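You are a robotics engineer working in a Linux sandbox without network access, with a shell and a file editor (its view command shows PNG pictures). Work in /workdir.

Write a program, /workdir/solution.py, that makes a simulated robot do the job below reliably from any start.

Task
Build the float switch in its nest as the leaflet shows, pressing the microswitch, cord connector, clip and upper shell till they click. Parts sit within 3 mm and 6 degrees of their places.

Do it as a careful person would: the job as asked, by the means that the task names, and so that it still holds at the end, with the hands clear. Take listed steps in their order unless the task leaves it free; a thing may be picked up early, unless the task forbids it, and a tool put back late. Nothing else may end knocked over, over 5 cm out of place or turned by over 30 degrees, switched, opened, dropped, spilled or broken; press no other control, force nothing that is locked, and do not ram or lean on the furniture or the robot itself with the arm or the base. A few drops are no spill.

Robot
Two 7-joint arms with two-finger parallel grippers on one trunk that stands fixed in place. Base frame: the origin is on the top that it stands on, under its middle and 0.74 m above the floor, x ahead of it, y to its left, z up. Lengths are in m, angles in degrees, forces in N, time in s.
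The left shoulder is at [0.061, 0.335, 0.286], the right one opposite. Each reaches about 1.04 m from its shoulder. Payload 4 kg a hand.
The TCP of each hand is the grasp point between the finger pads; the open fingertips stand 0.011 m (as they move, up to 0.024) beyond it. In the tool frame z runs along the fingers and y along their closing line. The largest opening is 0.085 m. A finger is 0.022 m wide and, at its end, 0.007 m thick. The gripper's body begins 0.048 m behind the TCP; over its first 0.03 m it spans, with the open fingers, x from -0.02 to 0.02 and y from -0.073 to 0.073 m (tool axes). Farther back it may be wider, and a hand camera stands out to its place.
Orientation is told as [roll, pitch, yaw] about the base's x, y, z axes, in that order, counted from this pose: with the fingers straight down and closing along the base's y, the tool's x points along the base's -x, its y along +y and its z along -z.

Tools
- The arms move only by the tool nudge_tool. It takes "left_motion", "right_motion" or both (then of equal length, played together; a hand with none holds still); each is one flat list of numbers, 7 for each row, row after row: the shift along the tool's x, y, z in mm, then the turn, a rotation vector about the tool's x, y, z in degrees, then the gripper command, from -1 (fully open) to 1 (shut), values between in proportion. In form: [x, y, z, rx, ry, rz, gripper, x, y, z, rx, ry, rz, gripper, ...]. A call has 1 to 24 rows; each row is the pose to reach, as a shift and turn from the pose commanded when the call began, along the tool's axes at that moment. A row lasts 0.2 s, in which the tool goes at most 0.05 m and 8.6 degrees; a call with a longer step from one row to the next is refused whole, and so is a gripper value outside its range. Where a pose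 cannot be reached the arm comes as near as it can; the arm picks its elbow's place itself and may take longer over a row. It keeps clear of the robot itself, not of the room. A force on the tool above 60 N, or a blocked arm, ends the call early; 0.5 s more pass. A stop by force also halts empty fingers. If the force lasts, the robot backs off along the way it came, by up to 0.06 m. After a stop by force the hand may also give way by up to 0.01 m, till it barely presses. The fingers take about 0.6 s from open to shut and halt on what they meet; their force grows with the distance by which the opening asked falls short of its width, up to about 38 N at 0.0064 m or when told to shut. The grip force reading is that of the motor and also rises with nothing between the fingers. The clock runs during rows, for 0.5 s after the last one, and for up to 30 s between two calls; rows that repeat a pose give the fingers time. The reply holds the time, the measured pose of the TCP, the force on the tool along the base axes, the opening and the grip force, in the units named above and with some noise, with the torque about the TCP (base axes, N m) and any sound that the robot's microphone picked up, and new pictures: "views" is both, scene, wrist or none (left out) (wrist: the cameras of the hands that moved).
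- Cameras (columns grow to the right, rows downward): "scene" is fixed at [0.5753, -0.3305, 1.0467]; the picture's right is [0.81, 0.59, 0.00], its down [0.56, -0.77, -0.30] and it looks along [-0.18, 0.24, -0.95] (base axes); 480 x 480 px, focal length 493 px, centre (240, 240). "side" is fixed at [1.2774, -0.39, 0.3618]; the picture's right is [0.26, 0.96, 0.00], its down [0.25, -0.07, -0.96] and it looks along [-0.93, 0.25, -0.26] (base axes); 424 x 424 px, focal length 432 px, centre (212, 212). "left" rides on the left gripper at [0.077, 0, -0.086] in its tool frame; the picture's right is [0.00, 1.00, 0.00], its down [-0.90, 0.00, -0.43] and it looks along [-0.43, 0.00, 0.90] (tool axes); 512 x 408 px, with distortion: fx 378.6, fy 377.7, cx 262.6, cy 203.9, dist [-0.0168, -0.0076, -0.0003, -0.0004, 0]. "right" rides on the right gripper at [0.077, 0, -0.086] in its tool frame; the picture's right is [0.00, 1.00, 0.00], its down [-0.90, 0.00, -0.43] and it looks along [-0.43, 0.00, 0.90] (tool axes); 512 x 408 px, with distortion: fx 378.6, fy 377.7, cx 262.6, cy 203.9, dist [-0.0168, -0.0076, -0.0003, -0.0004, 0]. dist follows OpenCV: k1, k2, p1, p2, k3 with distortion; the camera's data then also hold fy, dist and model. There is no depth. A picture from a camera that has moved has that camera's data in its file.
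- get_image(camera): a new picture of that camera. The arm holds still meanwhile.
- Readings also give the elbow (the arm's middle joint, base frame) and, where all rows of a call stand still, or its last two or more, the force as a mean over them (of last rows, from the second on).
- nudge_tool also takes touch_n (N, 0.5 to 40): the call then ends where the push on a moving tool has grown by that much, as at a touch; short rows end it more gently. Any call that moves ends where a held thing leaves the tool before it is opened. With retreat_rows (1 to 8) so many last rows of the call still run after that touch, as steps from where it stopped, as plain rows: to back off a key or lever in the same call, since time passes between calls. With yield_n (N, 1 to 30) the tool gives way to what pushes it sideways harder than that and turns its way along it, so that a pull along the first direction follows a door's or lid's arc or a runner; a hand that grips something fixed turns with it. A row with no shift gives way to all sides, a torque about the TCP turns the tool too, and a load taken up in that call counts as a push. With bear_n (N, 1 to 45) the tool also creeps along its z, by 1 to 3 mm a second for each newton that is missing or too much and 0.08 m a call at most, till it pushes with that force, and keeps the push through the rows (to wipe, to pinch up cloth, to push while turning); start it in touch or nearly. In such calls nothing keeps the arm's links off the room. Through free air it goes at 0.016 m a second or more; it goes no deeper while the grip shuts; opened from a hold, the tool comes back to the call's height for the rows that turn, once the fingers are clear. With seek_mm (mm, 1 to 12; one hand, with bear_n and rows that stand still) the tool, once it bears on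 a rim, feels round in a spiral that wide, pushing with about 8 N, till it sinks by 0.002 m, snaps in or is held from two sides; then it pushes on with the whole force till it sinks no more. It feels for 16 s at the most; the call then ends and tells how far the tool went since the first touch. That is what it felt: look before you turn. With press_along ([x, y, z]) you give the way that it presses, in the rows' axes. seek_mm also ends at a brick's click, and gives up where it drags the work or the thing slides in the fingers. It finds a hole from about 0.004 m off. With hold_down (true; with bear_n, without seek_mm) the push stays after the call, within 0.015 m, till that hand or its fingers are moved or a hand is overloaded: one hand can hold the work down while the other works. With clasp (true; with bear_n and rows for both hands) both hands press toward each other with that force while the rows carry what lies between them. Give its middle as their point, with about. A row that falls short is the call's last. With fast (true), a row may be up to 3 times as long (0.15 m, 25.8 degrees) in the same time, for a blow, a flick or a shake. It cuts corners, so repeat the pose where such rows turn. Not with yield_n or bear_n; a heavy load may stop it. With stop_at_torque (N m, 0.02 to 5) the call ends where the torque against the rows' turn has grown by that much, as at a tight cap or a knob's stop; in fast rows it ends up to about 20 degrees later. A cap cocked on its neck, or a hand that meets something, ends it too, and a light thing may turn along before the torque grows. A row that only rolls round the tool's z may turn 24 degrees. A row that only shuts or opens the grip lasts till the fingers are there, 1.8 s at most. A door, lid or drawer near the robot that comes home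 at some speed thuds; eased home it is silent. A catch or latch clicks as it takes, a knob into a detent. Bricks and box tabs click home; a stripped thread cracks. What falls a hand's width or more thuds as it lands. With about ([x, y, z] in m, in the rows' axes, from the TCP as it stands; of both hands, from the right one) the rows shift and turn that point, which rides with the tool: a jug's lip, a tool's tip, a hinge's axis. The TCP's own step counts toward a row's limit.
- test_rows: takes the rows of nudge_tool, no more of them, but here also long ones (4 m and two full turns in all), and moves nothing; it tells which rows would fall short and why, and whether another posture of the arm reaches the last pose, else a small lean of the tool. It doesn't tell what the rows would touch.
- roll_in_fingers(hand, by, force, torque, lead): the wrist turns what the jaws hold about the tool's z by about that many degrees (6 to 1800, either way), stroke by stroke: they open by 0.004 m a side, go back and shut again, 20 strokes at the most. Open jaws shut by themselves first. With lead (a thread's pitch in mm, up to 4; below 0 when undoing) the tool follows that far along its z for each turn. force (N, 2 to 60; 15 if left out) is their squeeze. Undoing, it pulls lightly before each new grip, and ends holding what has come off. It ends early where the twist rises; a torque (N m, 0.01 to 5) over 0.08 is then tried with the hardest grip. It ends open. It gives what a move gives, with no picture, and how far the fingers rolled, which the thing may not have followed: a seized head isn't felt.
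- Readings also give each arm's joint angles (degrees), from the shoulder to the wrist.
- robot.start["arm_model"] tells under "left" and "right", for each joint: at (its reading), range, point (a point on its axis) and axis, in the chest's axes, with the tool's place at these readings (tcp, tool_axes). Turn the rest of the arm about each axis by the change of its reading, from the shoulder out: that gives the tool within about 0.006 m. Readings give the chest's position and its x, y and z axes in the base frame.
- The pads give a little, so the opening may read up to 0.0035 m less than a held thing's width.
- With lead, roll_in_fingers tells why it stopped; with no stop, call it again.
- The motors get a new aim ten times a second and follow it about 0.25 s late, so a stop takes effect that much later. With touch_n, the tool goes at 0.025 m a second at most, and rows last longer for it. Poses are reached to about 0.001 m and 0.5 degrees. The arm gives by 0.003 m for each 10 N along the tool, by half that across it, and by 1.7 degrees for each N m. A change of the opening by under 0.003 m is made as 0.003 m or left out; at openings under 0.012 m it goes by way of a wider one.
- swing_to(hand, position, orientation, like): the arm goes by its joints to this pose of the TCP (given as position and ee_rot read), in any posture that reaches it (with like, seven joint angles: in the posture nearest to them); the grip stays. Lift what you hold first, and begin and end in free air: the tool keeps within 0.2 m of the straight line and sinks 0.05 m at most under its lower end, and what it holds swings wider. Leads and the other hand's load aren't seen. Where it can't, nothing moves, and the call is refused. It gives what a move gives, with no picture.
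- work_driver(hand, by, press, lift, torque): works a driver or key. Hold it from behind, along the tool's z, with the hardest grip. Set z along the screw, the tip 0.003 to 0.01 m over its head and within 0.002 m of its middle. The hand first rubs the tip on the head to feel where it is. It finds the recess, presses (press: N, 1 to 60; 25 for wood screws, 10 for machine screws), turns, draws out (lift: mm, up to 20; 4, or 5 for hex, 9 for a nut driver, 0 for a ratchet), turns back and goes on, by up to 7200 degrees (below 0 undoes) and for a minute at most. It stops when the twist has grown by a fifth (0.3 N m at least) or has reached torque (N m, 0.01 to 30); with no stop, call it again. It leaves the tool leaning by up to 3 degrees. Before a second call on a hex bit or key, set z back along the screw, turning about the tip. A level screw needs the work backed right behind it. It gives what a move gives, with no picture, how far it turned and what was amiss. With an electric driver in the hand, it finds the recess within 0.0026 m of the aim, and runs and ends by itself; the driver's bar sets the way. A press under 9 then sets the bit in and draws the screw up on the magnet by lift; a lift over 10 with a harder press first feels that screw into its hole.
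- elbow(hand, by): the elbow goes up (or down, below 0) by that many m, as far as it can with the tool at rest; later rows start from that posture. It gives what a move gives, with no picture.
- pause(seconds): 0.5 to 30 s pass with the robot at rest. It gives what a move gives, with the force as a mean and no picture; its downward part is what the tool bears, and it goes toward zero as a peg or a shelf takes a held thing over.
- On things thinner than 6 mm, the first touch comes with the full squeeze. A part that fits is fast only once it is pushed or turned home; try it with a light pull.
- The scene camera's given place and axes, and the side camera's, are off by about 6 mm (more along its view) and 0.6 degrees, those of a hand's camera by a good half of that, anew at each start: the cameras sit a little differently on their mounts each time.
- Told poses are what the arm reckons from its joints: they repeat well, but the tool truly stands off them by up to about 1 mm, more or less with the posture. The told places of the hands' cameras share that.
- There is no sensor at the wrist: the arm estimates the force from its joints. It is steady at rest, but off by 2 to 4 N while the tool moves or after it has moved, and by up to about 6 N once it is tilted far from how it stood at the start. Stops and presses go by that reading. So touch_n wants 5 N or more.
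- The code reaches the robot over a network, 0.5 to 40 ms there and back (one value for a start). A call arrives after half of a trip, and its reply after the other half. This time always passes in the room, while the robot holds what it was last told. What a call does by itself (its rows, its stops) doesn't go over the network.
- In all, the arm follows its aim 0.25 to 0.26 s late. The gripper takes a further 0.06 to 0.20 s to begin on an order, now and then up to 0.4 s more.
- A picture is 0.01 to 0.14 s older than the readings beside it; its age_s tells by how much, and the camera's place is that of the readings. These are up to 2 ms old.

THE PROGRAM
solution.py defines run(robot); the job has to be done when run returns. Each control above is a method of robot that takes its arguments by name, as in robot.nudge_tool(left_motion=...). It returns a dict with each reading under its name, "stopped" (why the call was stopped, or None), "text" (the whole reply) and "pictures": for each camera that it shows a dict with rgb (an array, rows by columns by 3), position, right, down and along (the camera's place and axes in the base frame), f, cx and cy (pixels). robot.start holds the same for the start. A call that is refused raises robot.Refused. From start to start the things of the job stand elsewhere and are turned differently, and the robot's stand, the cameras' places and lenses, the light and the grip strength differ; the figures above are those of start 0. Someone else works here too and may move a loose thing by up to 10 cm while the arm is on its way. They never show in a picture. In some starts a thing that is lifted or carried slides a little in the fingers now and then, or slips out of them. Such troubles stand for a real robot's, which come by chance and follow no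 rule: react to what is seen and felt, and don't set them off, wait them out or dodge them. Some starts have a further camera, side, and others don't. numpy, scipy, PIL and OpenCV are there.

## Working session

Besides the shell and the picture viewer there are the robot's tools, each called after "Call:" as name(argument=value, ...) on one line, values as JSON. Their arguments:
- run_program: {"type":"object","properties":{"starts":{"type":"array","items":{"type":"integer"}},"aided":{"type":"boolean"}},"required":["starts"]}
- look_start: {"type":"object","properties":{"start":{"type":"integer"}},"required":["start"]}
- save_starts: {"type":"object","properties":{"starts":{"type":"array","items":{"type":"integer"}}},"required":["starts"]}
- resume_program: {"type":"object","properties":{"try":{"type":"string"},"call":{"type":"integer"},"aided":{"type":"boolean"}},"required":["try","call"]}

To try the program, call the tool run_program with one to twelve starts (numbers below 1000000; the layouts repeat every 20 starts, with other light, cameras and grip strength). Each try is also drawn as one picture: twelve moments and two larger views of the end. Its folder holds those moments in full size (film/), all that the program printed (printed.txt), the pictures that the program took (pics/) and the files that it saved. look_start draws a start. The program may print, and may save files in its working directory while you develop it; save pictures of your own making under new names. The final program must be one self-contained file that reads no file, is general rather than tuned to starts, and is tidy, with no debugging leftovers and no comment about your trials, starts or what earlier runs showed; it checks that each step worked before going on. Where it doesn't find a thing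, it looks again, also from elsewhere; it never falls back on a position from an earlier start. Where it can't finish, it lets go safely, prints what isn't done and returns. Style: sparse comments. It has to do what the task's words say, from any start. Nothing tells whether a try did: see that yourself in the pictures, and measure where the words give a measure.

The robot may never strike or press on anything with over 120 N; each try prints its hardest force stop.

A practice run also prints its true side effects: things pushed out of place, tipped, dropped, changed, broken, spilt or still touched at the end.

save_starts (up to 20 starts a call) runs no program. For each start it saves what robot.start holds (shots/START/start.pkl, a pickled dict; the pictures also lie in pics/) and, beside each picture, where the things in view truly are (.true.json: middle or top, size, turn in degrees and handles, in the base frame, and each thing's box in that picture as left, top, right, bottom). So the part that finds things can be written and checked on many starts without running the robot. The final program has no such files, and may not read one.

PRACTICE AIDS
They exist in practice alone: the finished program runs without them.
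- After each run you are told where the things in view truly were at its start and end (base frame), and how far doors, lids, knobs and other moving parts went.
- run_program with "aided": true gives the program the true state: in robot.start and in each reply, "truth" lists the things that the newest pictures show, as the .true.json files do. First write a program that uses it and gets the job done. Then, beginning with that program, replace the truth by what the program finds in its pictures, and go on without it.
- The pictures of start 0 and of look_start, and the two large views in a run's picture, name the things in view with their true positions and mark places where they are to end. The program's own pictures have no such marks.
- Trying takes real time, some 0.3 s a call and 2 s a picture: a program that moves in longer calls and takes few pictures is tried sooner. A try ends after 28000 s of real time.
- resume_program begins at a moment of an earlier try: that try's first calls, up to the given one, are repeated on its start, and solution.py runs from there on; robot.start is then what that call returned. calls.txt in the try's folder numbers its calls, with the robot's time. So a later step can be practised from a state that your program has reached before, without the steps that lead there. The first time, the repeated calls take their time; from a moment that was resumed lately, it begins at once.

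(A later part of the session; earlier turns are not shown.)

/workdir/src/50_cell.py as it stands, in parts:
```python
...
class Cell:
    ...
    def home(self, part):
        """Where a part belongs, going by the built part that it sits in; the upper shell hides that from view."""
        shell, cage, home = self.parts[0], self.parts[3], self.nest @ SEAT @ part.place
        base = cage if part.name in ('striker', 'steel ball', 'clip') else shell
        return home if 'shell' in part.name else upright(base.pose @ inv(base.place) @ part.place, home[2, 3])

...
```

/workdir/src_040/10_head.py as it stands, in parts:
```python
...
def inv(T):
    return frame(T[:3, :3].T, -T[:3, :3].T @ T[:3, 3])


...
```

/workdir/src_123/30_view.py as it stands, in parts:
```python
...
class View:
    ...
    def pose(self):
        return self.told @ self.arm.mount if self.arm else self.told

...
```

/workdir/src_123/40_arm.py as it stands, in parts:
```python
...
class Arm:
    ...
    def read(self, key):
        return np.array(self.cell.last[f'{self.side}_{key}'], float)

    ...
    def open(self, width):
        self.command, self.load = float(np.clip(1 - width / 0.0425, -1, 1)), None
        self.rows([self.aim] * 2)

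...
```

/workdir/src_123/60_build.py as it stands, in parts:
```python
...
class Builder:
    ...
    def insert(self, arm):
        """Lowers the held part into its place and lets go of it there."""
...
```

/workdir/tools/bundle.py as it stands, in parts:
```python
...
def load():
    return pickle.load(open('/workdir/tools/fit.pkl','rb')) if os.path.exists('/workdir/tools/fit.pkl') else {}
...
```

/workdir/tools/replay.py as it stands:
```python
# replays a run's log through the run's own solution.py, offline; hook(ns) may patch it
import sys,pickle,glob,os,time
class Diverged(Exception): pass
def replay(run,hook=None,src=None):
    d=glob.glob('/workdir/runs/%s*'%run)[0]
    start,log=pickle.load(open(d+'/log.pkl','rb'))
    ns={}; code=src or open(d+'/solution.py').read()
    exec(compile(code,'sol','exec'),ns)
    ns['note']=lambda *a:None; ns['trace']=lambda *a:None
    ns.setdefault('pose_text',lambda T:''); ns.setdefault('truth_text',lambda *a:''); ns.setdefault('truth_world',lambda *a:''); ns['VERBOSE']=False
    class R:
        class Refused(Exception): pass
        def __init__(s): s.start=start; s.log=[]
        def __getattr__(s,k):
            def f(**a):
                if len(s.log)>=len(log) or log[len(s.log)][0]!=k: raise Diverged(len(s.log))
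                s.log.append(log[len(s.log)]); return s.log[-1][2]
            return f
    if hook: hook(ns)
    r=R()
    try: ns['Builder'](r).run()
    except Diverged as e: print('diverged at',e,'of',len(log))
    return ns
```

Call:
run_program(starts=[183,193,215,202,217,228])

```text
start 183: the program ran to its end; ended at 645 s after 431 calls; force stops 0; side effects: none; picture: runs/124_start183/film.png
truly, at the start (base frame, m): lower shell middle [0.366, -0.175, 0.009], turned -130.0 degrees; ball cage middle [0.321, -0.013, 0.008], turned -74.0 degrees; striker middle [0.319, 0.103, 0.01], turned -34.0 degrees; steel ball middle [0.739, 0.13, 0.01], turned -36.0 degrees; microswitch middle [0.38, -0.06, 0.005], turned 35.0 degrees; cord connector middle [0.524, -0.183, 0.008], turned 55.0 degrees; cage clip middle [0.537, 0.112, 0.008], turned 80.0 degrees; upper shell middle [0.639, 0.064, 0.014], turned 91.0 degrees; leaflet middle [0.592, 0.299, 0.133], turned -4.0 degrees
truly, at the end (base frame, m): lower shell middle [0.502, -0.05, 0.017], turned 0.0 degrees; ball cage middle [0.484, -0.05, 0.02], turned -1.0 degrees; striker middle [0.503, -0.051, 0.025], turned 0.0 degrees; steel ball middle [0.486, -0.05, 0.024], turned -64.0 degrees; microswitch middle [0.524, -0.05, 0.023], turned 0.0 degrees; cord connector middle [0.56, -0.05, 0.022], turned 0.0 degrees; cage clip middle [0.484, -0.05, 0.032], turned -1.0 degrees; upper shell middle [0.502, -0.05, 0.032], turned 0.0 degrees
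Trouble: the cord connector is not as it was seen
WIN left A -1.5 0 (-1.3 0.1 13.5 | -0.1 -0.1 0.2) proud 13.6
WIN left A -1.0 0 (-0.6 -0.1 14.3 | -0.1 -0.1 0.2) proud 14.4
WIN left A -0.5 0 (-0.7 -0.1 13.8 | -0.1 -0.1 0.2) proud 13.9
WIN left A 0 0 (0.3 0.5 13.9 | -0.1 -0.1 0.2) proud 14.0
WIN left A 0.5 0 (1.0 -0.5 16.2 | -0.1 -0.0 0.2) proud 16.3
WIN left A -3 0 (-3.4 0.2 14.1 | -0.1 -0.1 0.2) proud 14.2
WIN left A -3.7 0 (-4.2 0.3 14.0 | -0.1 -0.1 0.2) proud 14.1
WIN left A -4.4 0 (-4.8 0.4 13.9 | -0.1 -0.1 0.2) proud 14.0
WIN left B 0 0 (0.4 0.0 2.0 | -0.1 -0.2 0.2) proud 2.2
WIN left B -0.5 0 (-0.4 0.2 2.2 | -0.1 -0.2 0.2) proud 2.4
WIN left B 0.5 0 (0.6 -0.1 2.3 | -0.1 -0.1 0.2) proud 2.5
WIN left B 1.0 0 (0.7 0.1 2.4 | -0.1 -0.1 0.2) proud 2.5
WIN left B 1.5 0 (0.7 -0.1 2.1 | -0.1 -0.0 0.2) proud 2.1
WIN left B -1.0 0 (-0.9 0.4 2.1 | -0.1 -0.1 0.1) proud 2.2
WIN left B -1.5 0 (-1.1 0.5 2.5 | -0.1 -0.1 0.2) proud 2.7
WIN left B -2.0 0 (-1.3 0.5 3.0 | -0.1 -0.2 0.2) proud 3.2
WIN left Y -0.2 0.6 (-0.6 0.6 1.8 | -0.1 -0.1 0.1) proud 2.0
WIN left Y -0.2 -0.6 (0.1 -0.1 2.2 | -0.1 -0.2 0.2) proud 2.4
WIN left Y -0.2 1.2 (1.3 0.7 5.2 | -0.1 -3.3 0.4) proud 8.0
WIN left Y -0.2 -1.2 (0.9 -1.2 5.2 | -0.1 -3.3 0.2) proud 8.0
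The float switch is built.
END sim time 644.9 calls 431 real 685

start 193: the program ran to its end; ended at 635 s after 430 calls; force stops 0; side effects: none; picture: runs/124_start193/film.png
truly, at the start (base frame, m): lower shell middle [0.205, -0.054, 0.009], turned 39.0 degrees; ball cage middle [0.423, -0.169, 0.008], turned 173.0 degrees; striker middle [0.498, 0.039, 0.01], turned 77.0 degrees; steel ball middle [0.535, -0.177, 0.01], turned 5.0 degrees; microswitch middle [0.43, 0.088, 0.005], turned 129.0 degrees; cord connector middle [0.308, -0.059, 0.008], turned 164.0 degrees; cage clip middle [0.623, 0.032, 0.008], turned -50.0 degrees; upper shell middle [0.322, -0.212, 0.014], turned 157.0 degrees; leaflet middle [0.468, 0.313, 0.133], turned 8.0 degrees
truly, at the end (base frame, m): lower shell middle [0.452, -0.05, 0.017], turned 0.0 degrees; ball cage middle [0.435, -0.051, 0.02], turned 0.0 degrees; striker middle [0.456, -0.05, 0.025], turned 1.0 degrees; steel ball middle [0.432, -0.051, 0.024], turned -1.0 degrees; microswitch middle [0.474, -0.05, 0.023], turned -1.0 degrees; cord connector middle [0.51, -0.05, 0.022], turned 0.0 degrees; cage clip middle [0.435, -0.051, 0.032], turned 0.0 degrees; upper shell middle [0.452, -0.05, 0.032], turned 0.0 degrees
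WIN right A -1.5 0 (-1.8 0.1 13.8 | -0.0 -0.1 -0.0) proud 13.9
WIN right A -1.0 0 (-1.3 0.0 13.8 | -0.0 -0.1 -0.0) proud 13.9
WIN right A -0.5 0 (-1.1 0.2 13.4 | -0.0 -0.1 -0.0) proud 13.5
WIN right A 0 0 (-0.3 -0.1 14.0 | -0.0 -0.1 -0.0) proud 14.1
WIN right A 0.5 0 (-0.0 0.1 13.4 | -0.0 -0.1 -0.0) proud 13.5
WIN right A -3 0 (-3.5 -0.1 13.8 | -0.0 -0.1 -0.0) proud 13.9
WIN right A -3.7 0 (-3.7 -0.2 13.7 | -0.0 -0.1 -0.1) proud 13.8
WIN right A -4.4 0 (-4.4 -0.5 13.9 | -0.0 -0.1 -0.0) proud 14.0
WIN right B 0 0 (-0.1 -0.5 2.6 | 0.1 -0.2 -0.0) proud 2.8
WIN right B -0.5 0 (-0.1 -0.4 2.1 | 0.1 -0.3 -0.0) proud 2.4
WIN right B 0.5 0 (0.3 -0.4 2.8 | 0.1 -0.2 -0.0) proud 3.0
WIN right B 1.0 0 (0.6 -0.1 2.3 | -0.0 -0.1 -0.0) proud 2.4
WIN right B 1.5 0 (0.3 -0.3 2.5 | -0.0 -0.0 -0.0) proud 2.5
WIN right B -1.0 0 (-0.8 -0.1 2.4 | 0.1 -0.2 -0.0) proud 2.6
WIN right B -1.5 0 (-1.3 -0.2 1.9 | 0.1 -0.2 -0.0) proud 2.1
WIN right B -2.0 0 (-1.6 -0.2 2.3 | 0.1 -0.2 -0.1) proud 2.5
WIN right Y -0.2 0.6 (1.1 0.8 6.6 | -0.0 -2.7 0.0) proud 8.9
WIN right Y -0.2 -0.6 (0.5 -0.8 5.6 | 0.3 -3.3 -0.1) proud 8.5
WIN right Y -0.2 1.2 (0.2 0.9 4.9 | -0.0 -0.1 0.1) proud 5.0
WIN right Y -0.2 -1.2 (0.6 -1.1 5.7 | 0.2 -3.3 -0.2) proud 8.6
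The float switch is built.
END sim time 635.3 calls 430 real 700

start 215: the program ran to its end; ended at 842 s after 505 calls; force stops 0; side effects: none; picture: runs/124_start215/film.png
truly, at the start (base frame, m): lower shell middle [0.294, -0.111, 0.009], turned 132.0 degrees; ball cage middle [0.295, -0.382, 0.008], turned -80.0 degrees; striker middle [0.412, -0.199, 0.01], turned 49.0 degrees; steel ball middle [0.392, -0.329, 0.01], turned 20.0 degrees; microswitch middle [0.125, -0.1, 0.005], turned -22.0 degrees; cord connector middle [0.424, -0.392, 0.008], turned -27.0 degrees; cage clip middle [0.18, -0.315, 0.008], turned 138.0 degrees; upper shell middle [0.512, -0.293, 0.014], turned 62.0 degrees; leaflet middle [0.497, 0.011, 0.133], turned -39.0 degrees
truly, at the end (base frame, m): lower shell middle [0.214, -0.213, 0.017], turned -45.0 degrees; ball cage middle [0.201, -0.201, 0.02], turned -45.0 degrees; striker middle [0.214, -0.215, 0.025], turned -46.0 degrees; steel ball middle [0.198, -0.199, 0.024], turned -71.0 degrees; microswitch middle [0.23, -0.229, 0.023], turned -45.0 degrees; cord connector middle [0.255, -0.254, 0.022], turned -44.0 degrees; cage clip middle [0.201, -0.201, 0.032], turned 135.0 degrees; upper shell middle [0.214, -0.213, 0.032], turned -45.0 degrees
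WIN left A -1.5 0 (-1.7 -0.5 13.5 | 0.1 0.1 -0.3) proud 13.6
WIN left A -1.0 0 (-0.9 0.0 14.3 | 0.1 0.1 -0.3) proud 14.3
WIN left A -0.5 0 (-0.4 -0.1 14.0 | 0.1 0.1 -0.3) proud 14.1
WIN left A 0 0 (0.3 -0.2 13.6 | 0.1 0.1 -0.3) proud 13.7
WIN left A 0.5 0 (0.4 -0.3 13.9 | 0.1 0.1 -0.3) proud 14.0
WIN left A -3 0 (-3.1 0.1 14.0 | 0.2 0.1 -0.3) proud 14.1
WIN left A -3.7 0 (-4.0 -0.2 14.1 | 0.1 0.1 -0.3) proud 14.1
WIN left A -4.4 0 (-4.3 -0.5 13.8 | 0.1 0.1 -0.3) proud 13.8
WIN left B 0 0 (1.4 -0.1 6.2 | 0.1 -2.4 -0.1) proud 8.2
WIN left B -0.5 0 (-0.4 -0.4 2.7 | -0.1 -0.1 -0.1) proud 2.8
WIN left B 0.5 0 (0.6 -0.3 2.4 | -0.1 -0.1 -0.1) proud 2.5
WIN left B 1.0 0 (0.8 -0.3 2.6 | -0.1 0.0 -0.1) proud 2.7
WIN left B 1.5 0 (0.7 -0.1 2.5 | -0.0 0.0 -0.1) proud 2.6
WIN left B -1.0 0 (-0.9 0.0 2.0 | -0.1 -0.1 -0.1) proud 2.2
WIN left B -1.5 0 (-1.1 0.1 3.0 | -0.1 -0.1 -0.1) proud 3.1
WIN left B -2.0 0 (-1.3 -0.0 2.9 | -0.1 -0.2 -0.2) proud 3.1
WIN left Y -0.2 0.6 (0.2 0.3 5.3 | -0.1 -0.4 -0.1) proud 5.6
WIN left Y -0.2 -0.6 (0.3 -0.9 4.6 | -0.0 -0.4 -0.2) proud 4.9
WIN left Y -0.2 1.2 (0.5 0.8 5.2 | -0.1 -2.9 0.2) proud 7.6
WIN left Y -0.2 -1.2 (0.1 -1.2 4.4 | 0.0 -0.5 0.0) proud 4.8
The float switch is built.
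END sim time 842.2 calls 504 real 836

start 202: the program ran to its end; ended at 587 s after 406 calls; force stops 0; side effects: none; picture: runs/124_start202/film.png
truly, at the start (base frame, m): lower shell middle [0.35, -0.112, 0.009], turned -92.0 degrees; ball cage middle [0.387, 0.142, 0.008], turned -87.0 degrees; striker middle [0.209, 0.006, 0.01], turned -44.0 degrees; steel ball middle [0.564, 0.045, 0.01], turned -83.0 degrees; microswitch middle [0.273, -0.054, 0.005], turned 0.0 degrees; cord connector middle [0.524, 0.041, 0.008], turned -58.0 degrees; cage clip middle [0.723, 0.064, 0.008], turned -30.0 degrees; upper shell middle [0.7, -0.053, 0.014], turned 21.0 degrees; leaflet middle [0.498, 0.31, 0.133], turned -5.0 degrees
truly, at the end (base frame, m): lower shell middle [0.502, -0.05, 0.017], turned 0.0 degrees; ball cage middle [0.484, -0.05, 0.02], turned 0.0 degrees; striker middle [0.506, -0.051, 0.025], turned 0.0 degrees; steel ball middle [0.482, -0.051, 0.024], turned -83.0 degrees; microswitch middle [0.524, -0.05, 0.023], turned 0.0 degrees; cord connector middle [0.56, -0.05, 0.022], turned 0.0 degrees; cage clip middle [0.484, -0.05, 0.032], turned 0.0 degrees; upper shell middle [0.502, -0.05, 0.032], turned 0.0 degrees
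WIN right A -1.5 0 (-1.7 -0.1 14.0 | -0.1 -0.1 0.2) proud 14.1
WIN right A -1.0 0 (-1.2 -0.2 13.6 | -0.1 -0.1 0.1) proud 13.7
WIN right A -0.5 0 (-0.6 0.2 14.0 | -0.1 -0.1 0.2) proud 14.1
WIN right A 0 0 (-0.7 -0.5 13.5 | -0.1 -0.1 0.2) proud 13.6
WIN right A 0.5 0 (-0.1 0.1 14.1 | -0.1 -0.1 0.2) proud 14.2
WIN right A -3 0 (-3.4 -0.1 14.2 | -0.1 -0.2 0.2) proud 14.4
WIN right A -3.7 0 (-4.3 0.1 14.2 | -0.1 -0.1 0.1) proud 14.3
WIN right A -4.4 0 (-4.8 0.4 14.4 | -0.1 -0.1 0.1) proud 14.5
WIN right B 0 0 (-0.1 0.6 5.7 | -0.2 -4.1 0.4) proud 9.2
WIN right B -0.5 0 (-0.1 0.4 5.8 | 0.2 -4.0 0.1) proud 9.2
WIN right B 0.5 0 (0.1 0.3 2.9 | 0.3 -0.1 0.1) proud 3.1
WIN right B 1.0 0 (0.1 -0.1 3.0 | -0.1 0.2 0.1) proud 3.2
WIN right B 1.5 0 (0.3 0.3 2.9 | -0.1 0.2 0.1) proud 3.1
WIN right B -1.0 0 (-0.6 0.4 5.5 | -0.1 -4.2 0.2) proud 9.0
WIN right B -1.5 0 (-1.1 0.5 5.5 | 0.2 -4.1 0.3) proud 9.0
WIN right B -2.0 0 (-2.5 0.5 4.0 | 0.0 -0.3 -0.1) proud 4.3
WIN right Y -0.2 0.6 (-0.6 0.9 4.1 | 0.0 -0.2 -0.1) proud 4.3
WIN right Y -0.2 -0.6 (-1.0 -0.1 3.7 | 0.0 -0.2 -0.1) proud 3.9
WIN right Y -0.2 1.2 (-0.3 1.6 7.6 | 0.1 -0.4 0.1) proud 8.0
WIN right Y -0.2 -1.2 (0.1 -0.6 5.2 | 0.1 -4.7 0.0) proud 9.2
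The float switch is built.
END sim time 587.5 calls 406 real 664

start 217: the program ran to its end; ended at 622 s after 405 calls; force stops 0; side effects: none; picture: runs/124_start217/film.png
truly, at the start (base frame, m): lower shell middle [0.237, -0.215, 0.009], turned -153.0 degrees; ball cage middle [0.228, -0.037, 0.008], turned 174.0 degrees; striker middle [0.246, 0.037, 0.01], turned 39.0 degrees; steel ball middle [0.603, -0.134, 0.01], turned -58.0 degrees; microswitch middle [0.188, 0.02, 0.005], turned 32.0 degrees; cord connector middle [0.335, -0.267, 0.008], turned -166.0 degrees; cage clip middle [0.464, -0.175, 0.008], turned -143.0 degrees; upper shell middle [0.488, 0.031, 0.014], turned -61.0 degrees; leaflet middle [0.425, 0.257, 0.133], turned -8.0 degrees
truly, at the end (base frame, m): lower shell middle [0.402, -0.1, 0.017], turned 0.0 degrees; ball cage middle [0.385, -0.1, 0.02], turned 0.0 degrees; striker middle [0.406, -0.1, 0.025], turned 1.0 degrees; steel ball middle [0.382, -0.1, 0.024], turned -73.0 degrees; microswitch middle [0.424, -0.1, 0.023], turned 0.0 degrees; cord connector middle [0.46, -0.1, 0.022], turned 0.0 degrees; cage clip middle [0.385, -0.1, 0.032], turned 180.0 degrees; upper shell middle [0.402, -0.1, 0.032], turned 0.0 degrees
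WIN right A -1.5 0 (-1.6 0.1 14.0 | -0.1 -0.1 0.2) proud 14.1
WIN right A -1.0 0 (-0.9 0.1 14.2 | -0.1 -0.1 0.2) proud 14.3
WIN right A -0.5 0 (-0.8 -0.4 14.1 | -0.2 -0.1 0.2) proud 14.3
WIN right A 0 0 (-0.3 0.0 13.8 | -0.2 -0.1 0.2) proud 13.9
WIN right A 0.5 0 (-0.1 0.2 14.0 | -0.2 -0.1 0.1) proud 14.2
WIN right A -3 0 (-4.0 0.1 14.1 | -0.1 -0.1 0.2) proud 14.3
WIN right A -3.7 0 (-4.4 -0.1 13.7 | -0.1 -0.1 0.2) proud 13.9
WIN right A -4.4 0 (-5.4 -0.1 13.9 | -0.1 -0.1 0.2) proud 14.0
WIN right B 0 0 (-1.2 -0.0 2.6 | -0.1 -0.1 0.2) proud 2.7
WIN right B -0.5 0 (-1.1 0.1 2.4 | -0.1 -0.1 0.2) proud 2.6
WIN right B 0.5 0 (0.3 0.2 6.5 | -0.1 -3.1 0.2) proud 9.1
WIN right B 1.0 0 (0.4 -0.2 2.8 | 0.0 0.1 -0.2) proud 2.9
WIN right B 1.5 0 (0.5 -0.3 2.8 | 0.0 0.1 -0.2) proud 2.9
WIN right B -1.0 0 (-1.0 0.1 5.9 | 0.0 -3.8 -0.3) proud 9.1
WIN right B -1.5 0 (-1.1 0.2 5.6 | 0.0 -3.9 -0.1) proud 8.8
WIN right B -2.0 0 (-1.9 -0.1 5.5 | 0.0 -3.5 -0.1) proud 8.4
WIN right Y -0.2 0.6 (0.1 0.3 5.5 | -0.2 -3.8 -0.0) proud 8.7
WIN right Y -0.2 -0.6 (-0.7 -1.2 2.4 | -0.2 0.0 -0.1) proud 2.5
WIN right Y -0.2 1.2 (-0.1 0.9 5.6 | -0.1 -4.4 0.0) proud 9.3
WIN right Y -0.2 -1.2 (-0.2 -1.1 5.2 | 0.0 -4.0 -0.2) proud 8.6
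The float switch is built.
END sim time 621.5 calls 405 real 679

start 228: the program ran to its end; ended at 618 s after 410 calls; force stops 0; side effects: none; picture: runs/124_start228/film.png
truly, at the start (base frame, m): lower shell middle [0.147, -0.121, 0.009], turned -99.0 degrees; ball cage middle [0.419, 0.028, 0.008], turned 77.0 degrees; striker middle [0.272, -0.134, 0.01], turned 108.0 degrees; steel ball middle [0.472, -0.055, 0.01], turned -112.0 degrees; microswitch middle [0.081, -0.164, 0.005], turned -112.0 degrees; cord connector middle [0.31, 0.033, 0.008], turned 69.0 degrees; cage clip middle [0.508, 0.067, 0.008], turned 62.0 degrees; upper shell middle [0.406, -0.206, 0.014], turned -16.0 degrees; leaflet middle [0.42, 0.278, 0.133], turned 11.0 degrees
truly, at the end (base frame, m): lower shell middle [0.302, -0.05, 0.017], turned 0.0 degrees; ball cage middle [0.285, -0.051, 0.02], turned -1.0 degrees; striker middle [0.305, -0.051, 0.025], turned -1.0 degrees; steel ball middle [0.285, -0.051, 0.024], turned -75.0 degrees; microswitch middle [0.324, -0.05, 0.023], turned 0.0 degrees; cord connector middle [0.36, -0.051, 0.022], turned 0.0 degrees; cage clip middle [0.285, -0.051, 0.032], turned -1.0 degrees; upper shell middle [0.302, -0.05, 0.032], turned 0.0 degrees
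Trouble: the lower shell is not as it was seen
WIN right A -1.5 0 (-1.7 -0.1 14.3 | 0.3 -0.1 -0.0) proud 14.5
WIN right A -1.0 0 (-0.9 0.2 14.2 | -0.1 -0.2 -0.0) proud 14.4
WIN right A -0.5 0 (-0.4 -0.2 13.8 | -0.1 -0.2 -0.0) proud 14.0
WIN right A 0 0 (-0.0 -0.4 13.4 | -0.1 -0.2 -0.0) proud 13.6
WIN right A 0.5 0 (0.3 -0.2 14.0 | -0.1 -0.2 -0.0) proud 14.2
WIN right A -3 0 (-3.1 -0.5 14.5 | -0.1 -0.2 -0.0) proud 14.7
WIN right A -3.7 0 (-3.5 -0.2 13.9 | -0.1 -0.2 0.0) proud 14.1
WIN right A -4.4 0 (-4.6 -0.1 13.9 | -0.1 -0.2 0.0) proud 14.1
WIN right B 0 0 (-0.2 -0.4 2.4 | -0.1 -0.2 -0.0) proud 2.6
WIN right B -0.5 0 (-0.8 -0.6 2.0 | -0.1 -0.2 -0.0) proud 2.2
WIN right B 0.5 0 (0.7 -0.0 2.4 | -0.1 -0.2 -0.0) proud 2.6
WIN right B 1.0 0 (0.5 -0.4 2.9 | -0.1 -0.2 -0.0) proud 3.1
WIN right B 1.5 0 (0.7 -0.3 2.3 | -0.1 -0.1 -0.0) proud 2.4
WIN right B -1.0 0 (-0.6 -0.3 2.8 | -0.1 0.0 -0.0) proud 2.9
WIN right B -1.5 0 (-1.3 -0.2 2.9 | -0.2 -0.2 0.0) proud 3.2
WIN right B -2.0 0 (-1.2 -0.2 3.1 | -0.2 -0.3 0.1) proud 3.4
WIN right Y -0.2 0.6 (1.2 0.6 5.8 | -0.3 -3.3 0.2) proud 8.6
WIN right Y -0.2 -0.6 (-0.2 -0.6 3.0 | 0.0 -0.2 0.2) proud 3.2
WIN right Y -0.2 1.2 (0.0 1.3 5.1 | 0.0 -0.5 0.2) proud 5.5
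WIN right Y -0.2 -1.2 (0.7 -0.5 5.8 | 0.0 -3.5 0.1) proud 8.8
The float switch is built.
END sim time 617.8 calls 410 real 659
```

```bash
cd /workdir && cat > tools/t_up3.py <<'E'
import pickle,glob,sys,numpy as np
for run in sys.argv[1:]:
  for d in sorted(glob.glob('/workdir/runs/%s*'%run)):
    s,log=pickle.load(open(d+'/log.pkl','rb'))
    n0=[int(l.split()[-1]) for l in open(d+'/notes.txt') if l.startswith('===== upper')][0]
    print(d, list(s['pictures']))
    for i,(k,a,o) in enumerate(log):
        if i>n0 and o.get('truth'):
            t={t['name']:t for t in o['truth']}
            if 'lower shell' in t:
                y=np.radians(t['lower shell']['yaw']); u=np.array([np.cos(y),np.sin(y),0])
                print(i,k,a.get('camera'),{n[-7:]:round((np.array(t[n]['centre'])-t['lower shell']['centre'])@u*1000,1) for n in ('ball cage','striker','steel ball','cage clip') if n in t})
E
python3 tools/t_up3.py 106_start161 106_start184 | head -70
```

```text
/workdir/runs/106_start161 ['scene', 'right', 'left', 'side']
271 get_image right {'ll cage': np.float64(-18.0), 'striker': np.float64(4.0), 'el ball': np.float64(-20.0), 'ge clip': np.float64(-18.0)}
272 swing_to None {'ll cage': np.float64(-18.0), 'striker': np.float64(4.0), 'el ball': np.float64(-20.0), 'ge clip': np.float64(-18.0)}
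273 nudge_tool None {'ll cage': np.float64(-18.0), 'striker': np.float64(4.0), 'el ball': np.float64(-20.0), 'ge clip': np.float64(-18.0)}
274 get_image right {'ll cage': np.float64(-18.0), 'striker': np.float64(4.0), 'el ball': np.float64(-20.0), 'ge clip': np.float64(-18.0)}
275 nudge_tool None {'ll cage': np.float64(-18.0), 'striker': np.float64(4.0), 'el ball': np.float64(-20.0), 'ge clip': np.float64(-18.0)}
276 get_image right {'ll cage': np.float64(-18.0), 'striker': np.float64(4.0), 'el ball': np.float64(-20.0), 'ge clip': np.float64(-18.0)}
277 nudge_tool None {'ll cage': np.float64(-18.0), 'striker': np.float64(4.0), 'el ball': np.float64(-20.0), 'ge clip': np.float64(-18.0)}
278 nudge_tool None {'ll cage': np.float64(-18.0), 'striker': np.float64(4.0), 'el ball': np.float64(-20.0), 'ge clip': np.float64(-18.0)}
279 get_image right {'ll cage': np.float64(-18.0), 'striker': np.float64(4.0), 'el ball': np.float64(-20.0), 'ge clip': np.float64(-18.0)}
280 nudge_tool None {'ll cage': np.float64(-18.0), 'striker': np.float64(4.0), 'el ball': np.float64(-20.0), 'ge clip': np.float64(-18.0)}
281 get_image right {'ll cage': np.float64(-18.0), 'striker': np.float64(4.0), 'el ball': np.float64(-20.0), 'ge clip': np.float64(-18.0)}
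282 swing_to None {'ll cage': np.float64(-18.0), 'striker': np.float64(4.0), 'el ball': np.float64(-20.0), 'ge clip': np.float64(-18.0)}
283 get_image right {'ll cage': np.float64(-18.0), 'striker': np.float64(4.0), 'el ball': np.float64(-20.0), 'ge clip': np.float64(-18.0)}
284 nudge_tool None {'ll cage': np.float64(-18.0), 'striker': np.float64(4.0), 'el ball': np.float64(-20.0), 'ge clip': np.float64(-18.0)}
285 get_image right {'ll cage': np.float64(-18.0), 'striker': np.float64(4.0), 'el ball': np.float64(-20.0), 'ge clip': np.float64(-18.0)}
286 nudge_tool None {'ll cage': np.float64(-18.0), 'striker': np.float64(4.0), 'el ball': np.float64(-20.0), 'ge clip': np.float64(-18.0)}
287 get_image right {'ll cage': np.float64(-18.0), 'striker': np.float64(4.0), 'el ball': np.float64(-20.0), 'ge clip': np.float64(-18.0)}
288 nudge_tool None {'ll cage': np.float64(-18.0), 'striker': np.float64(4.0), 'el ball': np.float64(-20.0), 'ge clip': np.float64(-18.0)}
289 nudge_tool None {'ll cage': np.float64(-18.0), 'striker': np.float64(4.0), 'el ball': np.float64(-20.0), 'ge clip': np.float64(-18.0)}
290 nudge_tool None {'ll cage': np.float64(-18.0), 'striker': np.float64(4.0), 'el ball': np.float64(-19.0), 'ge clip': np.float64(-18.0)}
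291 get_image right {'ll cage': np.float64(-18.0), 'striker': np.float64(4.0), 'el ball': np.float64(-19.0), 'ge clip': np.float64(-18.0)}
292 nudge_tool None {'ll cage': np.float64(-18.0), 'striker': np.float64(4.0), 'el ball': np.float64(-19.0), 'ge clip': np.float64(-18.0)}
293 get_image right {'ll cage': np.float64(-18.0), 'striker': np.float64(4.0), 'el ball': np.float64(-19.0), 'ge clip': np.float64(-18.0)}
294 nudge_tool None {'ll cage': np.float64(-18.0), 'striker': np.float64(4.0), 'el ball': np.float64(-19.0), 'ge clip': np.float64(-18.0)}
295 get_image right {'ll cage': np.float64(-18.0), 'striker': np.float64(4.0), 'el ball': np.float64(-19.0), 'ge clip': np.float64(-18.0)}
296 nudge_tool None {'ll cage': np.float64(-18.0), 'striker': np.float64(4.0), 'el ball': np.float64(-19.0), 'ge clip': np.float64(-18.0)}
297 nudge_tool None {'ll cage': np.float64(-18.0), 'striker': np.float64(4.0), 'el ball': np.float64(-19.0), 'ge clip': np.float64(-18.0)}
298 nudge_tool None {'ll cage': np.float64(-17.0), 'striker': np.float64(5.0), 'el ball': np.float64(-19.0), 'ge clip': np.float64(-17.0)}
299 get_image right {'ll cage': np.float64(-17.0), 'striker': np.float64(5.0), 'el ball': np.float64(-19.0), 'ge clip': np.float64(-17.0)}
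300 nudge_tool None {'ll cage': np.float64(-18.0), 'striker': np.float64(4.0), 'el ball': np.float64(-20.0), 'ge clip': np.float64(-18.0)}
301 get_image right {'ll cage': np.float64(-18.0), 'striker': np.float64(4.0), 'el ball': np.float64(-20.0), 'ge clip': np.float64(-18.0)}
302 nudge_tool None {'ll cage': np.float64(-18.0), 'striker': np.float64(4.0), 'el ball': np.float64(-20.0), 'ge clip': np.float64(-18.0)}
303 get_image right {'ll cage': np.float64(-18.0), 'striker': np.float64(4.0), 'el ball': np.float64(-20.0), 'ge clip': np.float64(-18.0)}
304 nudge_tool None {'ll cage': np.float64(-18.0), 'striker': np.float64(4.0), 'el ball': np.float64(-20.0), 'ge clip': np.float64(-18.0)}
305 nudge_tool None {'ll cage': np.float64(-18.0), 'striker': np.float64(4.0), 'el ball': np.float64(-20.0), 'ge clip': np.float64(-18.0)}
306 nudge_tool None {'ll cage': np.float64(-17.0), 'striker': np.float64(5.0), 'el ball': np.float64(-19.0), 'ge clip': np.float64(-17.0)}
307 get_image right {'ll cage': np.float64(-17.0), 'striker': np.float64(5.0), 'el ball': np.float64(-19.0), 'ge clip': np.float64(-17.0)}
308 nudge_tool None {'ll cage': np.float64(-17.0), 'striker': np.float64(5.0), 'el ball': np.float64(-19.0), 'ge clip': np.float64(-17.0)}
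309 nudge_tool None {'ll cage': np.float64(-17.0), 'striker': np.float64(5.0), 'el ball': np.float64(-19.0), 'ge clip': np.float64(-17.0)}
310 get_image right {'ll cage': np.float64(-17.0), 'striker': np.float64(5.0), 'el ball': np.float64(-19.0), 'ge clip': np.float64(-17.0)}
311 nudge_tool None {'ll cage': np.float64(-17.0), 'striker': np.float64(5.0), 'el ball': np.float64(-19.0), 'ge clip': np.float64(-17.0)}
312 nudge_tool None {'ll cage': np.float64(-17.0), 'striker': np.float64(5.0), 'el ball': np.float64(-19.0), 'ge clip': np.float64(-17.0)}
313 nudge_tool None {'ll cage': np.float64(-17.0), 'striker': np.float64(5.0), 'el ball': np.float64(-19.0), 'ge clip': np.float64(-17.0)}
314 nudge_tool None {'ll cage': np.float64(-17.0), 'striker': np.float64(5.0), 'el ball': np.float64(-19.0), 'ge clip': np.float64(-17.0)}
315 nudge_tool None {'ll cage': np.float64(-17.0), 'striker': np.float64(5.0), 'el ball': np.float64(-19.0), 'ge clip': np.float64(-17.0)}
316 nudge_tool None {'ll cage': np.float64(-17.0), 'striker': np.float64(5.0), 'el ball': np.float64(-19.0), 'ge clip': np.float64(-17.0)}
317 nudge_tool None {'ll cage': np.float64(-17.0), 'striker': np.float64(4.0), 'el ball': np.float64(-19.0), 'ge clip': np.float64(-17.0)}
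318 nudge_tool None {'ll cage': np.float64(-17.0), 'striker': np.float64(5.0), 'el ball': np.float64(-19.0), 'ge clip': np.float64(-17.0)}
319 nudge_tool None {'ll cage': np.float64(-17.0), 'striker': np.float64(5.0), 'el ball': np.float64(-19.0), 'ge clip': np.float64(-17.0)}
320 nudge_tool None {'ll cage': np.float64(-17.0), 'striker': np.float64(5.0), 'el ball': np.float64(-19.0), 'ge clip': np.float64(-17.0)}
321 swing_to None {'ll cage': np.float64(-17.0), 'striker': np.float64(5.0), 'el ball': np.float64(-19.0), 'ge clip': np.float64(-17.0)}
/workdir/runs/106_start184 ['scene', 'right', 'left', 'side']
212 get_image left {'ll cage': np.float64(-18.0), 'striker': np.float64(3.0), 'el ball': np.float64(-21.0), 'ge clip': np.float64(-18.0)}
213 swing_to None {'ll cage': np.float64(-18.0), 'striker': np.float64(3.0), 'el ball': np.float64(-21.0), 'ge clip': np.float64(-18.0)}
214 swing_to None {'ll cage': np.float64(-18.0), 'striker': np.float64(3.0), 'el ball': np.float64(-21.0), 'ge clip': np.float64(-18.0)}
215 nudge_tool None {'ll cage': np.float64(-18.0), 'striker': np.float64(3.0), 'el ball': np.float64(-21.0), 'ge clip': np.float64(-18.0)}
216 get_image right {'ll cage': np.float64(-18.0), 'striker': np.float64(3.0), 'el ball': np.float64(-21.0), 'ge clip': np.float64(-18.0)}
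217 nudge_tool None {'ll cage': np.float64(-18.0), 'striker': np.float64(3.0), 'el ball': np.float64(-21.0), 'ge clip': np.float64(-18.0)}
218 get_image right {'ll cage': np.float64(-18.0), 'striker': np.float64(3.0), 'el ball': np.float64(-21.0), 'ge clip': np.float64(-18.0)}
219 nudge_tool None {'ll cage': np.float64(-18.0), 'striker': np.float64(3.0), 'el ball': np.float64(-21.0), 'ge clip': np.float64(-18.0)}
220 nudge_tool None {'ll cage': np.float64(-18.0), 'striker': np.float64(3.0), 'el ball': np.float64(-21.0), 'ge clip': np.float64(-18.0)}
221 get_image right {'ll cage': np.float64(-18.0), 'striker': np.float64(3.0), 'el ball': np.float64(-21.0), 'ge clip': np.float64(-18.0)}
222 nudge_tool None {'ll cage': np.float64(-18.0), 'striker': np.float64(3.0), 'el ball': np.float64(-21.0), 'ge clip': np.float64(-18.0)}
223 get_image right {'ll cage': np.float64(-18.0), 'striker': np.float64(3.0), 'el ball': np.float64(-21.0), 'ge clip': np.float64(-18.0)}
224 swing_to None {'ll cage': np.float64(-18.0), 'striker': np.float64(3.0), 'el ball': np.float64(-21.0), 'ge clip': np.float64(-18.0)}
225 get_image right {'ll cage': np.float64(-18.0), 'striker': np.float64(3.0), 'el ball': np.float64(-21.0), 'ge clip': np.float64(-18.0)}
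226 nudge_tool None {'ll cage': np.float64(-18.0), 'striker': np.float64(3.0), 'el ball': np.float64(-21.0), 'ge clip': np.float64(-18.0)}
227 get_image right {'ll cage': np.float64(-18.0), 'striker': np.float64(3.0), 'el ball': np.float64(-21.0), 'ge clip': np.float64(-18.0)}
228 nudge_tool None {'ll cage': np.float64(-18.0), 'striker': np.float64(3.0), 'el ball': np.float64(-21.0), 'ge clip': np.float64(-18.0)}
```

```bash
cd /workdir && export OMP_NUM_THREADS=1 OPENBLAS_NUM_THREADS=1; cat > tools/t_up4.py <<'E'
import sys,numpy as np
sys.path.insert(0,'/workdir/tools')
from replay import replay
np.set_printoptions(precision=2,suppress=True,linewidth=170)
run=sys.argv[1]
def hook(ns):
    old=ns['Arm'].rows; inv=np.linalg.inv
    def rows(arm,poses,**o):
        r=old(arm,poses,**o)
        L=arm.load
        if L and L.part.name=='upper shell' and np.linalg.norm((arm.pose-arm.cell.nest)[:2,3])<0.05:
            H=arm.cell.home(L.part); f=(0.05,0,0)
            a=ns['apply'](inv(H)@arm.aim@L.pose,f)*1000; p=ns['apply'](inv(H)@arm.pose@L.pose,f)*1000
            print(len(arm.cell.robot.log),len(poses),o,'aim',a-[50,0,0],'err',p-a,'' if r else 'STOP',arm.read('contact_force'))
        return r
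    ns['Arm'].rows=rows
    ns['print']=lambda *a,**k:print(*a)
replay(run,hook)
E
(timeout 500 python3 tools/t_up4.py 124_start202 > view/u1.txt & timeout 500 python3 tools/t_up4.py 124_start183 > view/u2.txt; wait); head -100 view/u1.txt | cut -c1-150
```

```text
227 8 {'touch_n': 9} aim [-1.5 -0.  25.5] err [ 0.086  -0.1477  0.078 ]  [-0.8 -0.1 -1.9]
229 2 {'touch_n': 9} aim [-1.5 -0.  25.5] err [-0.1705 -0.0442 -0.033 ]  [-0.9  0.1 -1.9]
230 13 {'touch_n': 7} aim [-1.5 -0.  14. ] err [-0.1708  0.0558  0.067 ]  [-1.2  0.4 -2.3]
WIN right A -1.5 0 (-1.7 -0.1 14.0 | -0.1 -0.1 0.2) proud 14.1
232 2 {} aim [-1.5032 -0.004  30.5016] err [-0.1272  0.4561  0.1965]  [-1.5  0.7 -0.1]
234 3 {'touch_n': 9} aim [-1.  -0.  25.5] err [-0.1204 -0.2535  0.1675]  [ 0.3  0.8 -1.5]
236 2 {'touch_n': 9} aim [-1.  -0.  25.5] err [-0.0474 -0.0207  0.0616]  [ 0.3  0.9 -1.4]
237 13 {'touch_n': 7} aim [-1. -0. 14.] err [-0.2472 -0.1211 -0.3384]  [ 2.   0.4 -0.3]
WIN right A -1.0 0 (-1.2 -0.2 13.6 | -0.1 -0.1 0.1) proud 13.7
239 2 {} aim [-0.9972  0.0009 30.9069] err [-0.003   0.2092  0.5899]  [ 0.5 -0.1 -1.9]
241 3 {'touch_n': 9} aim [-0.5 -0.  25.5] err [-0.3929 -0.1044  0.2046]  [-1.2  1.5 -0.2]
243 2 {'touch_n': 9} aim [-0.5 -0.  25.5] err [-0.4423  0.2212  0.0868]  [-1.1  1.5 -0.3]
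244 13 {'touch_n': 7} aim [-0.5 -0.  14. ] err [-0.1425  0.322   0.0868]  [-0.5 -1.2 -1. ]
WIN right A -0.5 0 (-0.6 0.2 14.0 | -0.1 -0.1 0.2) proud 14.1
246 2 {} aim [-0.5065 -0.0024 30.4817] err [-0.642   0.1207  0.2   ]  [ 0.9  0.3 -1.1]
248 3 {'touch_n': 9} aim [-0.  -0.  25.5] err [-0.4954 -0.2893 -0.0123]  [0.2 0.2 0.6]
250 2 {'touch_n': 9} aim [ 0.   0.  25.5] err [-0.4068 -0.2062  0.1895]  [0.1 0.2 0.4]
251 13 {'touch_n': 7} aim [ 0.  0. 14.] err [-0.7063 -0.407  -0.4105]  [ 0.2  1.2 -0.8]
WIN right A 0 0 (-0.7 -0.5 13.5 | -0.1 -0.1 0.2) proud 13.6
253 2 {} aim [ 0.      0.0051 30.979 ] err [0.2357 0.6955 0.037 ]  [-0.8  0.4 -1.6]
255 3 {'touch_n': 9} aim [ 0.5  0.  25.5] err [-0.0665 -0.0586 -0.3055]  [ 0.5 -0.2 -0.7]
257 2 {'touch_n': 9} aim [ 0.5 -0.  25.5] err [ 0.0032 -0.0122 -0.4156]  [ 0.5 -0.1 -0.7]
258 13 {'touch_n': 7} aim [ 0.5 -0.  14. ] err [-0.5973  0.1863  0.1844]  [-0.3 -1.  -0.8]
WIN right A 0.5 0 (-0.1 0.1 14.1 | -0.1 -0.1 0.2) proud 14.2
260 2 {} aim [ 0.5018  0.0001 30.3841] err [-0.354   0.8167  0.0317]  [-2.   0.  -2.1]
262 3 {'touch_n': 9} aim [-3.   0.  25.5] err [-0.338   0.0988  0.1128]  [ 0.2 -0.9  0.3]
264 2 {'touch_n': 9} aim [-3.  -0.  25.5] err [-0.008   0.0667  0.1579]  [ 0.3 -0.9  0.4]
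265 13 {'touch_n': 7} aim [-3. -0. 14.] err [-0.3632  0.0658  0.3876]  [ 0.4 -1.  -0.4]
WIN right A -3 0 (-3.4 -0.1 14.2 | -0.1 -0.2 0.2) proud 14.4
267 2 {} aim [-2.9987 -0.0015 30.2682] err [-1.0077 -0.0359  0.0879]  [ 0.4  1.  -1.1]
269 2 {'touch_n': 9} aim [-3.7 -0.  25.5] err [-0.7335 -0.1146  0.0835]  [-0.9 -1.7 -0.9]
271 2 {'touch_n': 9} aim [-3.7 -0.  25.5] err [-0.2545  0.0092  0.2338]  [-0.7 -1.7 -0.9]
272 13 {'touch_n': 7} aim [-3.7 -0.  14. ] err [-0.555   0.2085  0.2338]  [ 0.1  1.  -1.1]
WIN right A -3.7 0 (-4.3 0.1 14.2 | -0.1 -0.1 0.1) proud 14.3
274 2 {} aim [-3.7001 -0.0007 30.3348] err [-0.3554  0.409   0.4001]  [ 0.2  0.3 -2.3]
276 2 {'touch_n': 9} aim [-4.4 -0.  25.5] err [-0.6942  0.8221  0.2721]  [ 0.1  1.2 -1.4]
278 2 {'touch_n': 9} aim [-4.4 -0.  25.5] err [-0.8345  0.4537 -0.3079]  [ 0.2  1.  -1.2]
279 13 {'touch_n': 7} aim [-4.4 -0.  14. ] err [-0.4348  0.5546  0.4921]  [-0.2 -0.8 -1.9]
WIN right A -4.4 0 (-4.8 0.4 14.4 | -0.1 -0.1 0.1) proud 14.5
281 2 {} aim [-4.4008  0.0001 30.0764] err [-0.9356  0.9831 -0.0848]  [ 0.9  0.6 -2.1]
283 3 {'touch_n': 9} aim [-2.  -0.  25.5] err [-0.6068  0.2491  0.5645]  [-0.6  0.6 -0.9]
285 2 {'touch_n': 9} aim [-2.  -0.  25.5] err [-0.6706  0.3617  0.6251]  [-0.6  0.8 -0.8]
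286 24 {'touch_n': 7} aim [-0.     -0.      3.4545] err [-0.3377  0.6977  1.3597]  [-0.9 -1.2  2.5]
287 2 {'touch_n': 7} aim [-0.  -0.   2.5] err [-0.4375  0.623   2.1148]  [-1.4 -1.4  4.3]
WIN right B 0 0 (-0.1 0.6 5.7 | -0.2 -4.1 0.4) proud 9.2
289 3 {} aim [ 0.2744  0.3659 31.9941] err [-0.7778  0.2722  0.0251]  [-0.1 -0.1 -1.7]
291 2 {'touch_n': 9} aim [-2.  -0.  25.5] err [-0.9394  0.6065  0.5725]  [-0.7  0.3 -1.2]
293 2 {'touch_n': 9} aim [-2.  -0.  25.5] err [-1.0364  0.3201 -0.1178]  [-1.5 -0.8 -0.3]
294 24 {'touch_n': 7} aim [-0.5     0.      3.4545] err [-0.2027  0.3883  1.6099]  [-0.8  0.5  2.4]
295 2 {'touch_n': 7} aim [-0.5 -0.   2.5] err [-0.1027  0.3885  2.3645]  [-1.2  0.1  3.4]
WIN right B -0.5 0 (-0.1 0.4 5.8 | 0.2 -4.0 0.1) proud 9.2
297 3 {} aim [-0.0558  0.1225 31.6235] err [-0.3845  0.0479  0.15  ]  [-0.9 -0.3 -2.3]
299 2 {'touch_n': 9} aim [-2.   0.  25.5] err [-0.1225  0.4969  0.6293]  [-0.8 -0.3 -2.2]
301 2 {'touch_n': 9} aim [-2.  -0.  25.5] err [-0.1487  0.6505  0.6503]  [-0.8 -0.3 -2.1]
302 24 {'touch_n': 7} aim [0.5    0.     4.4091] err [-0.0932  0.1276  0.0151]  [-0.6  0.5 -3.1]
303 3 {'touch_n': 7} aim [ 0.5 -0.   2.5] err [-0.448   0.3553  0.4503]  [ 0.6  0.4 -2.4]
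WIN right B 0.5 0 (0.1 0.3 2.9 | 0.3 -0.1 0.1) proud 3.1
305 7 {} aim [ 0.5 -0.  14. ] err [-0.8472  0.454   0.1496]  [-0.7  0.4 -1.7]
306 2 {} aim [ 0.5    -0.     30.4419] err [-0.694   0.7396  0.6804]  [ 0.4  0.8 -1.8]
308 3 {'touch_n': 9} aim [-2.  -0.  25.5] err [-0.4991  0.4445 -0.0391]  [ 0.  -0.2 -2. ]
310 2 {'touch_n': 9} aim [-2.  -0.  25.5] err [-0.4251  0.4336  0.0222]  [ 0.1 -0.3 -2.2]
311 24 {'touch_n': 7} aim [ 1.     -0.      4.4091] err [-0.2893  0.6397  1.0898]  [-0.8  0.3  0.5]
312 3 {'touch_n': 7} aim [ 1.  -0.   2.5] err [-0.8701  0.0394  0.2969]  [-1.2  0.2  0.8]
WIN right B 1.0 0 (0.1 -0.1 3.0 | -0.1 0.2 0.1) proud 3.2
314 7 {} aim [ 1. -0. 14.] err [-0.5243  0.1408 -0.1765]  [ 0.4  0.5 -2.3]
315 2 {} aim [ 1.     -0.     30.5918] err [-0.5796  0.5405  0.1571]  [ 0.4 -0.6 -2.1]
317 3 {'touch_n': 9} aim [-2.  -0.  25.5] err [-0.8618  0.2673 -0.0728]  [-0.9 -1.  -0.9]
319 2 {'touch_n': 9} aim [-2.   0.  25.5] err [-0.8788  0.53   -0.0398]  [-1.  -0.8 -0.9]
320 24 {'touch_n': 7} aim [ 1.5    -0.      5.3636] err [-0.6783  0.3391 -0.4034]  [-0.2  0.4 -3.3]
321 4 {'touch_n': 7} aim [ 1.5 -0.   2.5] err [-1.2244  0.438   0.2348]  [-1.  -0.1 -0.3]
WIN right B 1.5 0 (0.3 0.3 2.9 | -0.1 0.2 0.1) proud 3.1
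323 7 {} aim [ 1.5 -0.  14. ] err [-0.8773  0.3375  0.1629]  [-1.1  0.  -2.9]
324 2 {} aim [ 1.5    -0.     30.2523] err [-0.6776  0.438   0.0106]  [ 0.4  0.  -1.7]
326 3 {'touch_n': 9} aim [-2.  -0.  25.5] err [-1.0466  0.3794 -0.5295]  [-0.9  1.4 -2.3]
328 2 {'touch_n': 9} aim [-2.   0.  25.5] err [-0.7535  0.2749 -0.3694]  [-1.   1.5 -2.1]
329 24 {'touch_n': 7} aim [-1.      0.      3.4545] err [-0.3178  0.4778  0.9527]  [ 0.2 -1.2  1.7]
330 2 {'touch_n': 7} aim [-1.   0.   2.5] err [-0.3178  0.4778  1.7072]  [ 0.  -1.1  2.3]
WIN right B -1.0 0 (-0.6 0.4 5.5 | -0.1 -4.2 0.2) proud 9.0
332 3 {} aim [-0.4461  0.1304 32.4126] err [-1.3451  0.0858  0.3186]  [-0.1 -0.3 -1.5]
334 2 {'touch_n': 9} aim [-2.   0.  25.5] err [-0.7502  0.906   0.3166]  [ 0.   0.2 -2.2]
336 2 {'touch_n': 9} aim [-2.  -0.  25.5] err [-0.5198  0.7348  0.3651]  [ 0.3  0.1 -2.3]
337 24 {'touch_n': 7} aim [-1.5    -0.      3.4545] err [0.1578 0.8353 2.3318]  [-0.9 -0.8  2.5]
338 2 {'touch_n': 7} aim [-1.5 -0.   2.5] err [-0.1417  0.6345  2.0863]  [-1.9  0.   2.5]
WIN right B -1.5 0 (-1.1 0.5 5.5 | 0.2 -4.1 0.3) proud 9.0
340 3 {} aim [-1.0114  0.1706 32.0266] err [-0.7292 -0.0808 -0.0522]  [-0.8  0.6 -0.8]
342 2 {'touch_n': 9} aim [-2.  -0.  25.5] err [-0.7398 -0.2544 -0.6357]  [-1.7  1.1 -0.9]
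344 2 {'touch_n': 9} aim [-2.  -0.  25.5] err [-0.9757 -0.2909 -0.676 ]  [-1.9  1.2 -1. ]
345 24 {'touch_n': 7} aim [-2.      0.      3.4545] err [-0.4959  0.3061  1.883 ]  [-1.5 -1.3  1.9]
346 2 {'touch_n': 7} aim [-2.  -0.   2.5] err [-0.4961  0.4061  1.8376]  [-1.9 -0.8  1.6]
WIN right B -2.0 0 (-2.5 0.5 4.0 | 0.0 -0.3 -0.1) proud 4.3
348 7 {} aim [-2. -0. 14.] err [-1.0779 -0.0924 -0.1769]  [-0.6 -0.8 -0.7]
349 2 {} aim [-2.     -0.     30.6304] err [-0.9777 -0.1922  0.0928]  [-0.7  0.4 -1.5]
351 3 {'touch_n': 9} aim [-2.   0.6 25.5] err [-0.4936  0.4169 -0.0337]  [-0.8  0.8 -2.6]
353 2 {'touch_n': 9} aim [-2.   0.6 25.5] err [-0.5128  0.4207  0.2219]  [-0.6  0.7 -2.5]
354 24 {'touch_n': 7} aim [-0.2     0.6     3.4545] err [-0.3764  0.121   0.9524]  [0.2 0.6 0.6]
355 2 {'touch_n': 7} aim [-0.2  0.6  2.5] err [-0.3765  0.221   1.807 ]  [-0.4  0.3  1.9]
WIN right Y -0.2 0.6 (-0.6 0.9 4.1 | 0.0 -0.2 -0.1) proud 4.3
357 7 {} aim [-0.2  0.6 14. ] err [-1.1167  0.2219 -0.38  ]  [-0.7 -1.  -1.7]
358 2 {} aim [-0.2     0.6    30.8335] err [-0.5164  0.0228  0.0865]  [ 0.8 -0.1 -2.4]
360 3 {'touch_n': 9} aim [-2.  -0.6 25.5] err [-0.7277  0.3185  0.3767]  [-1.4  0.5 -1.1]
```

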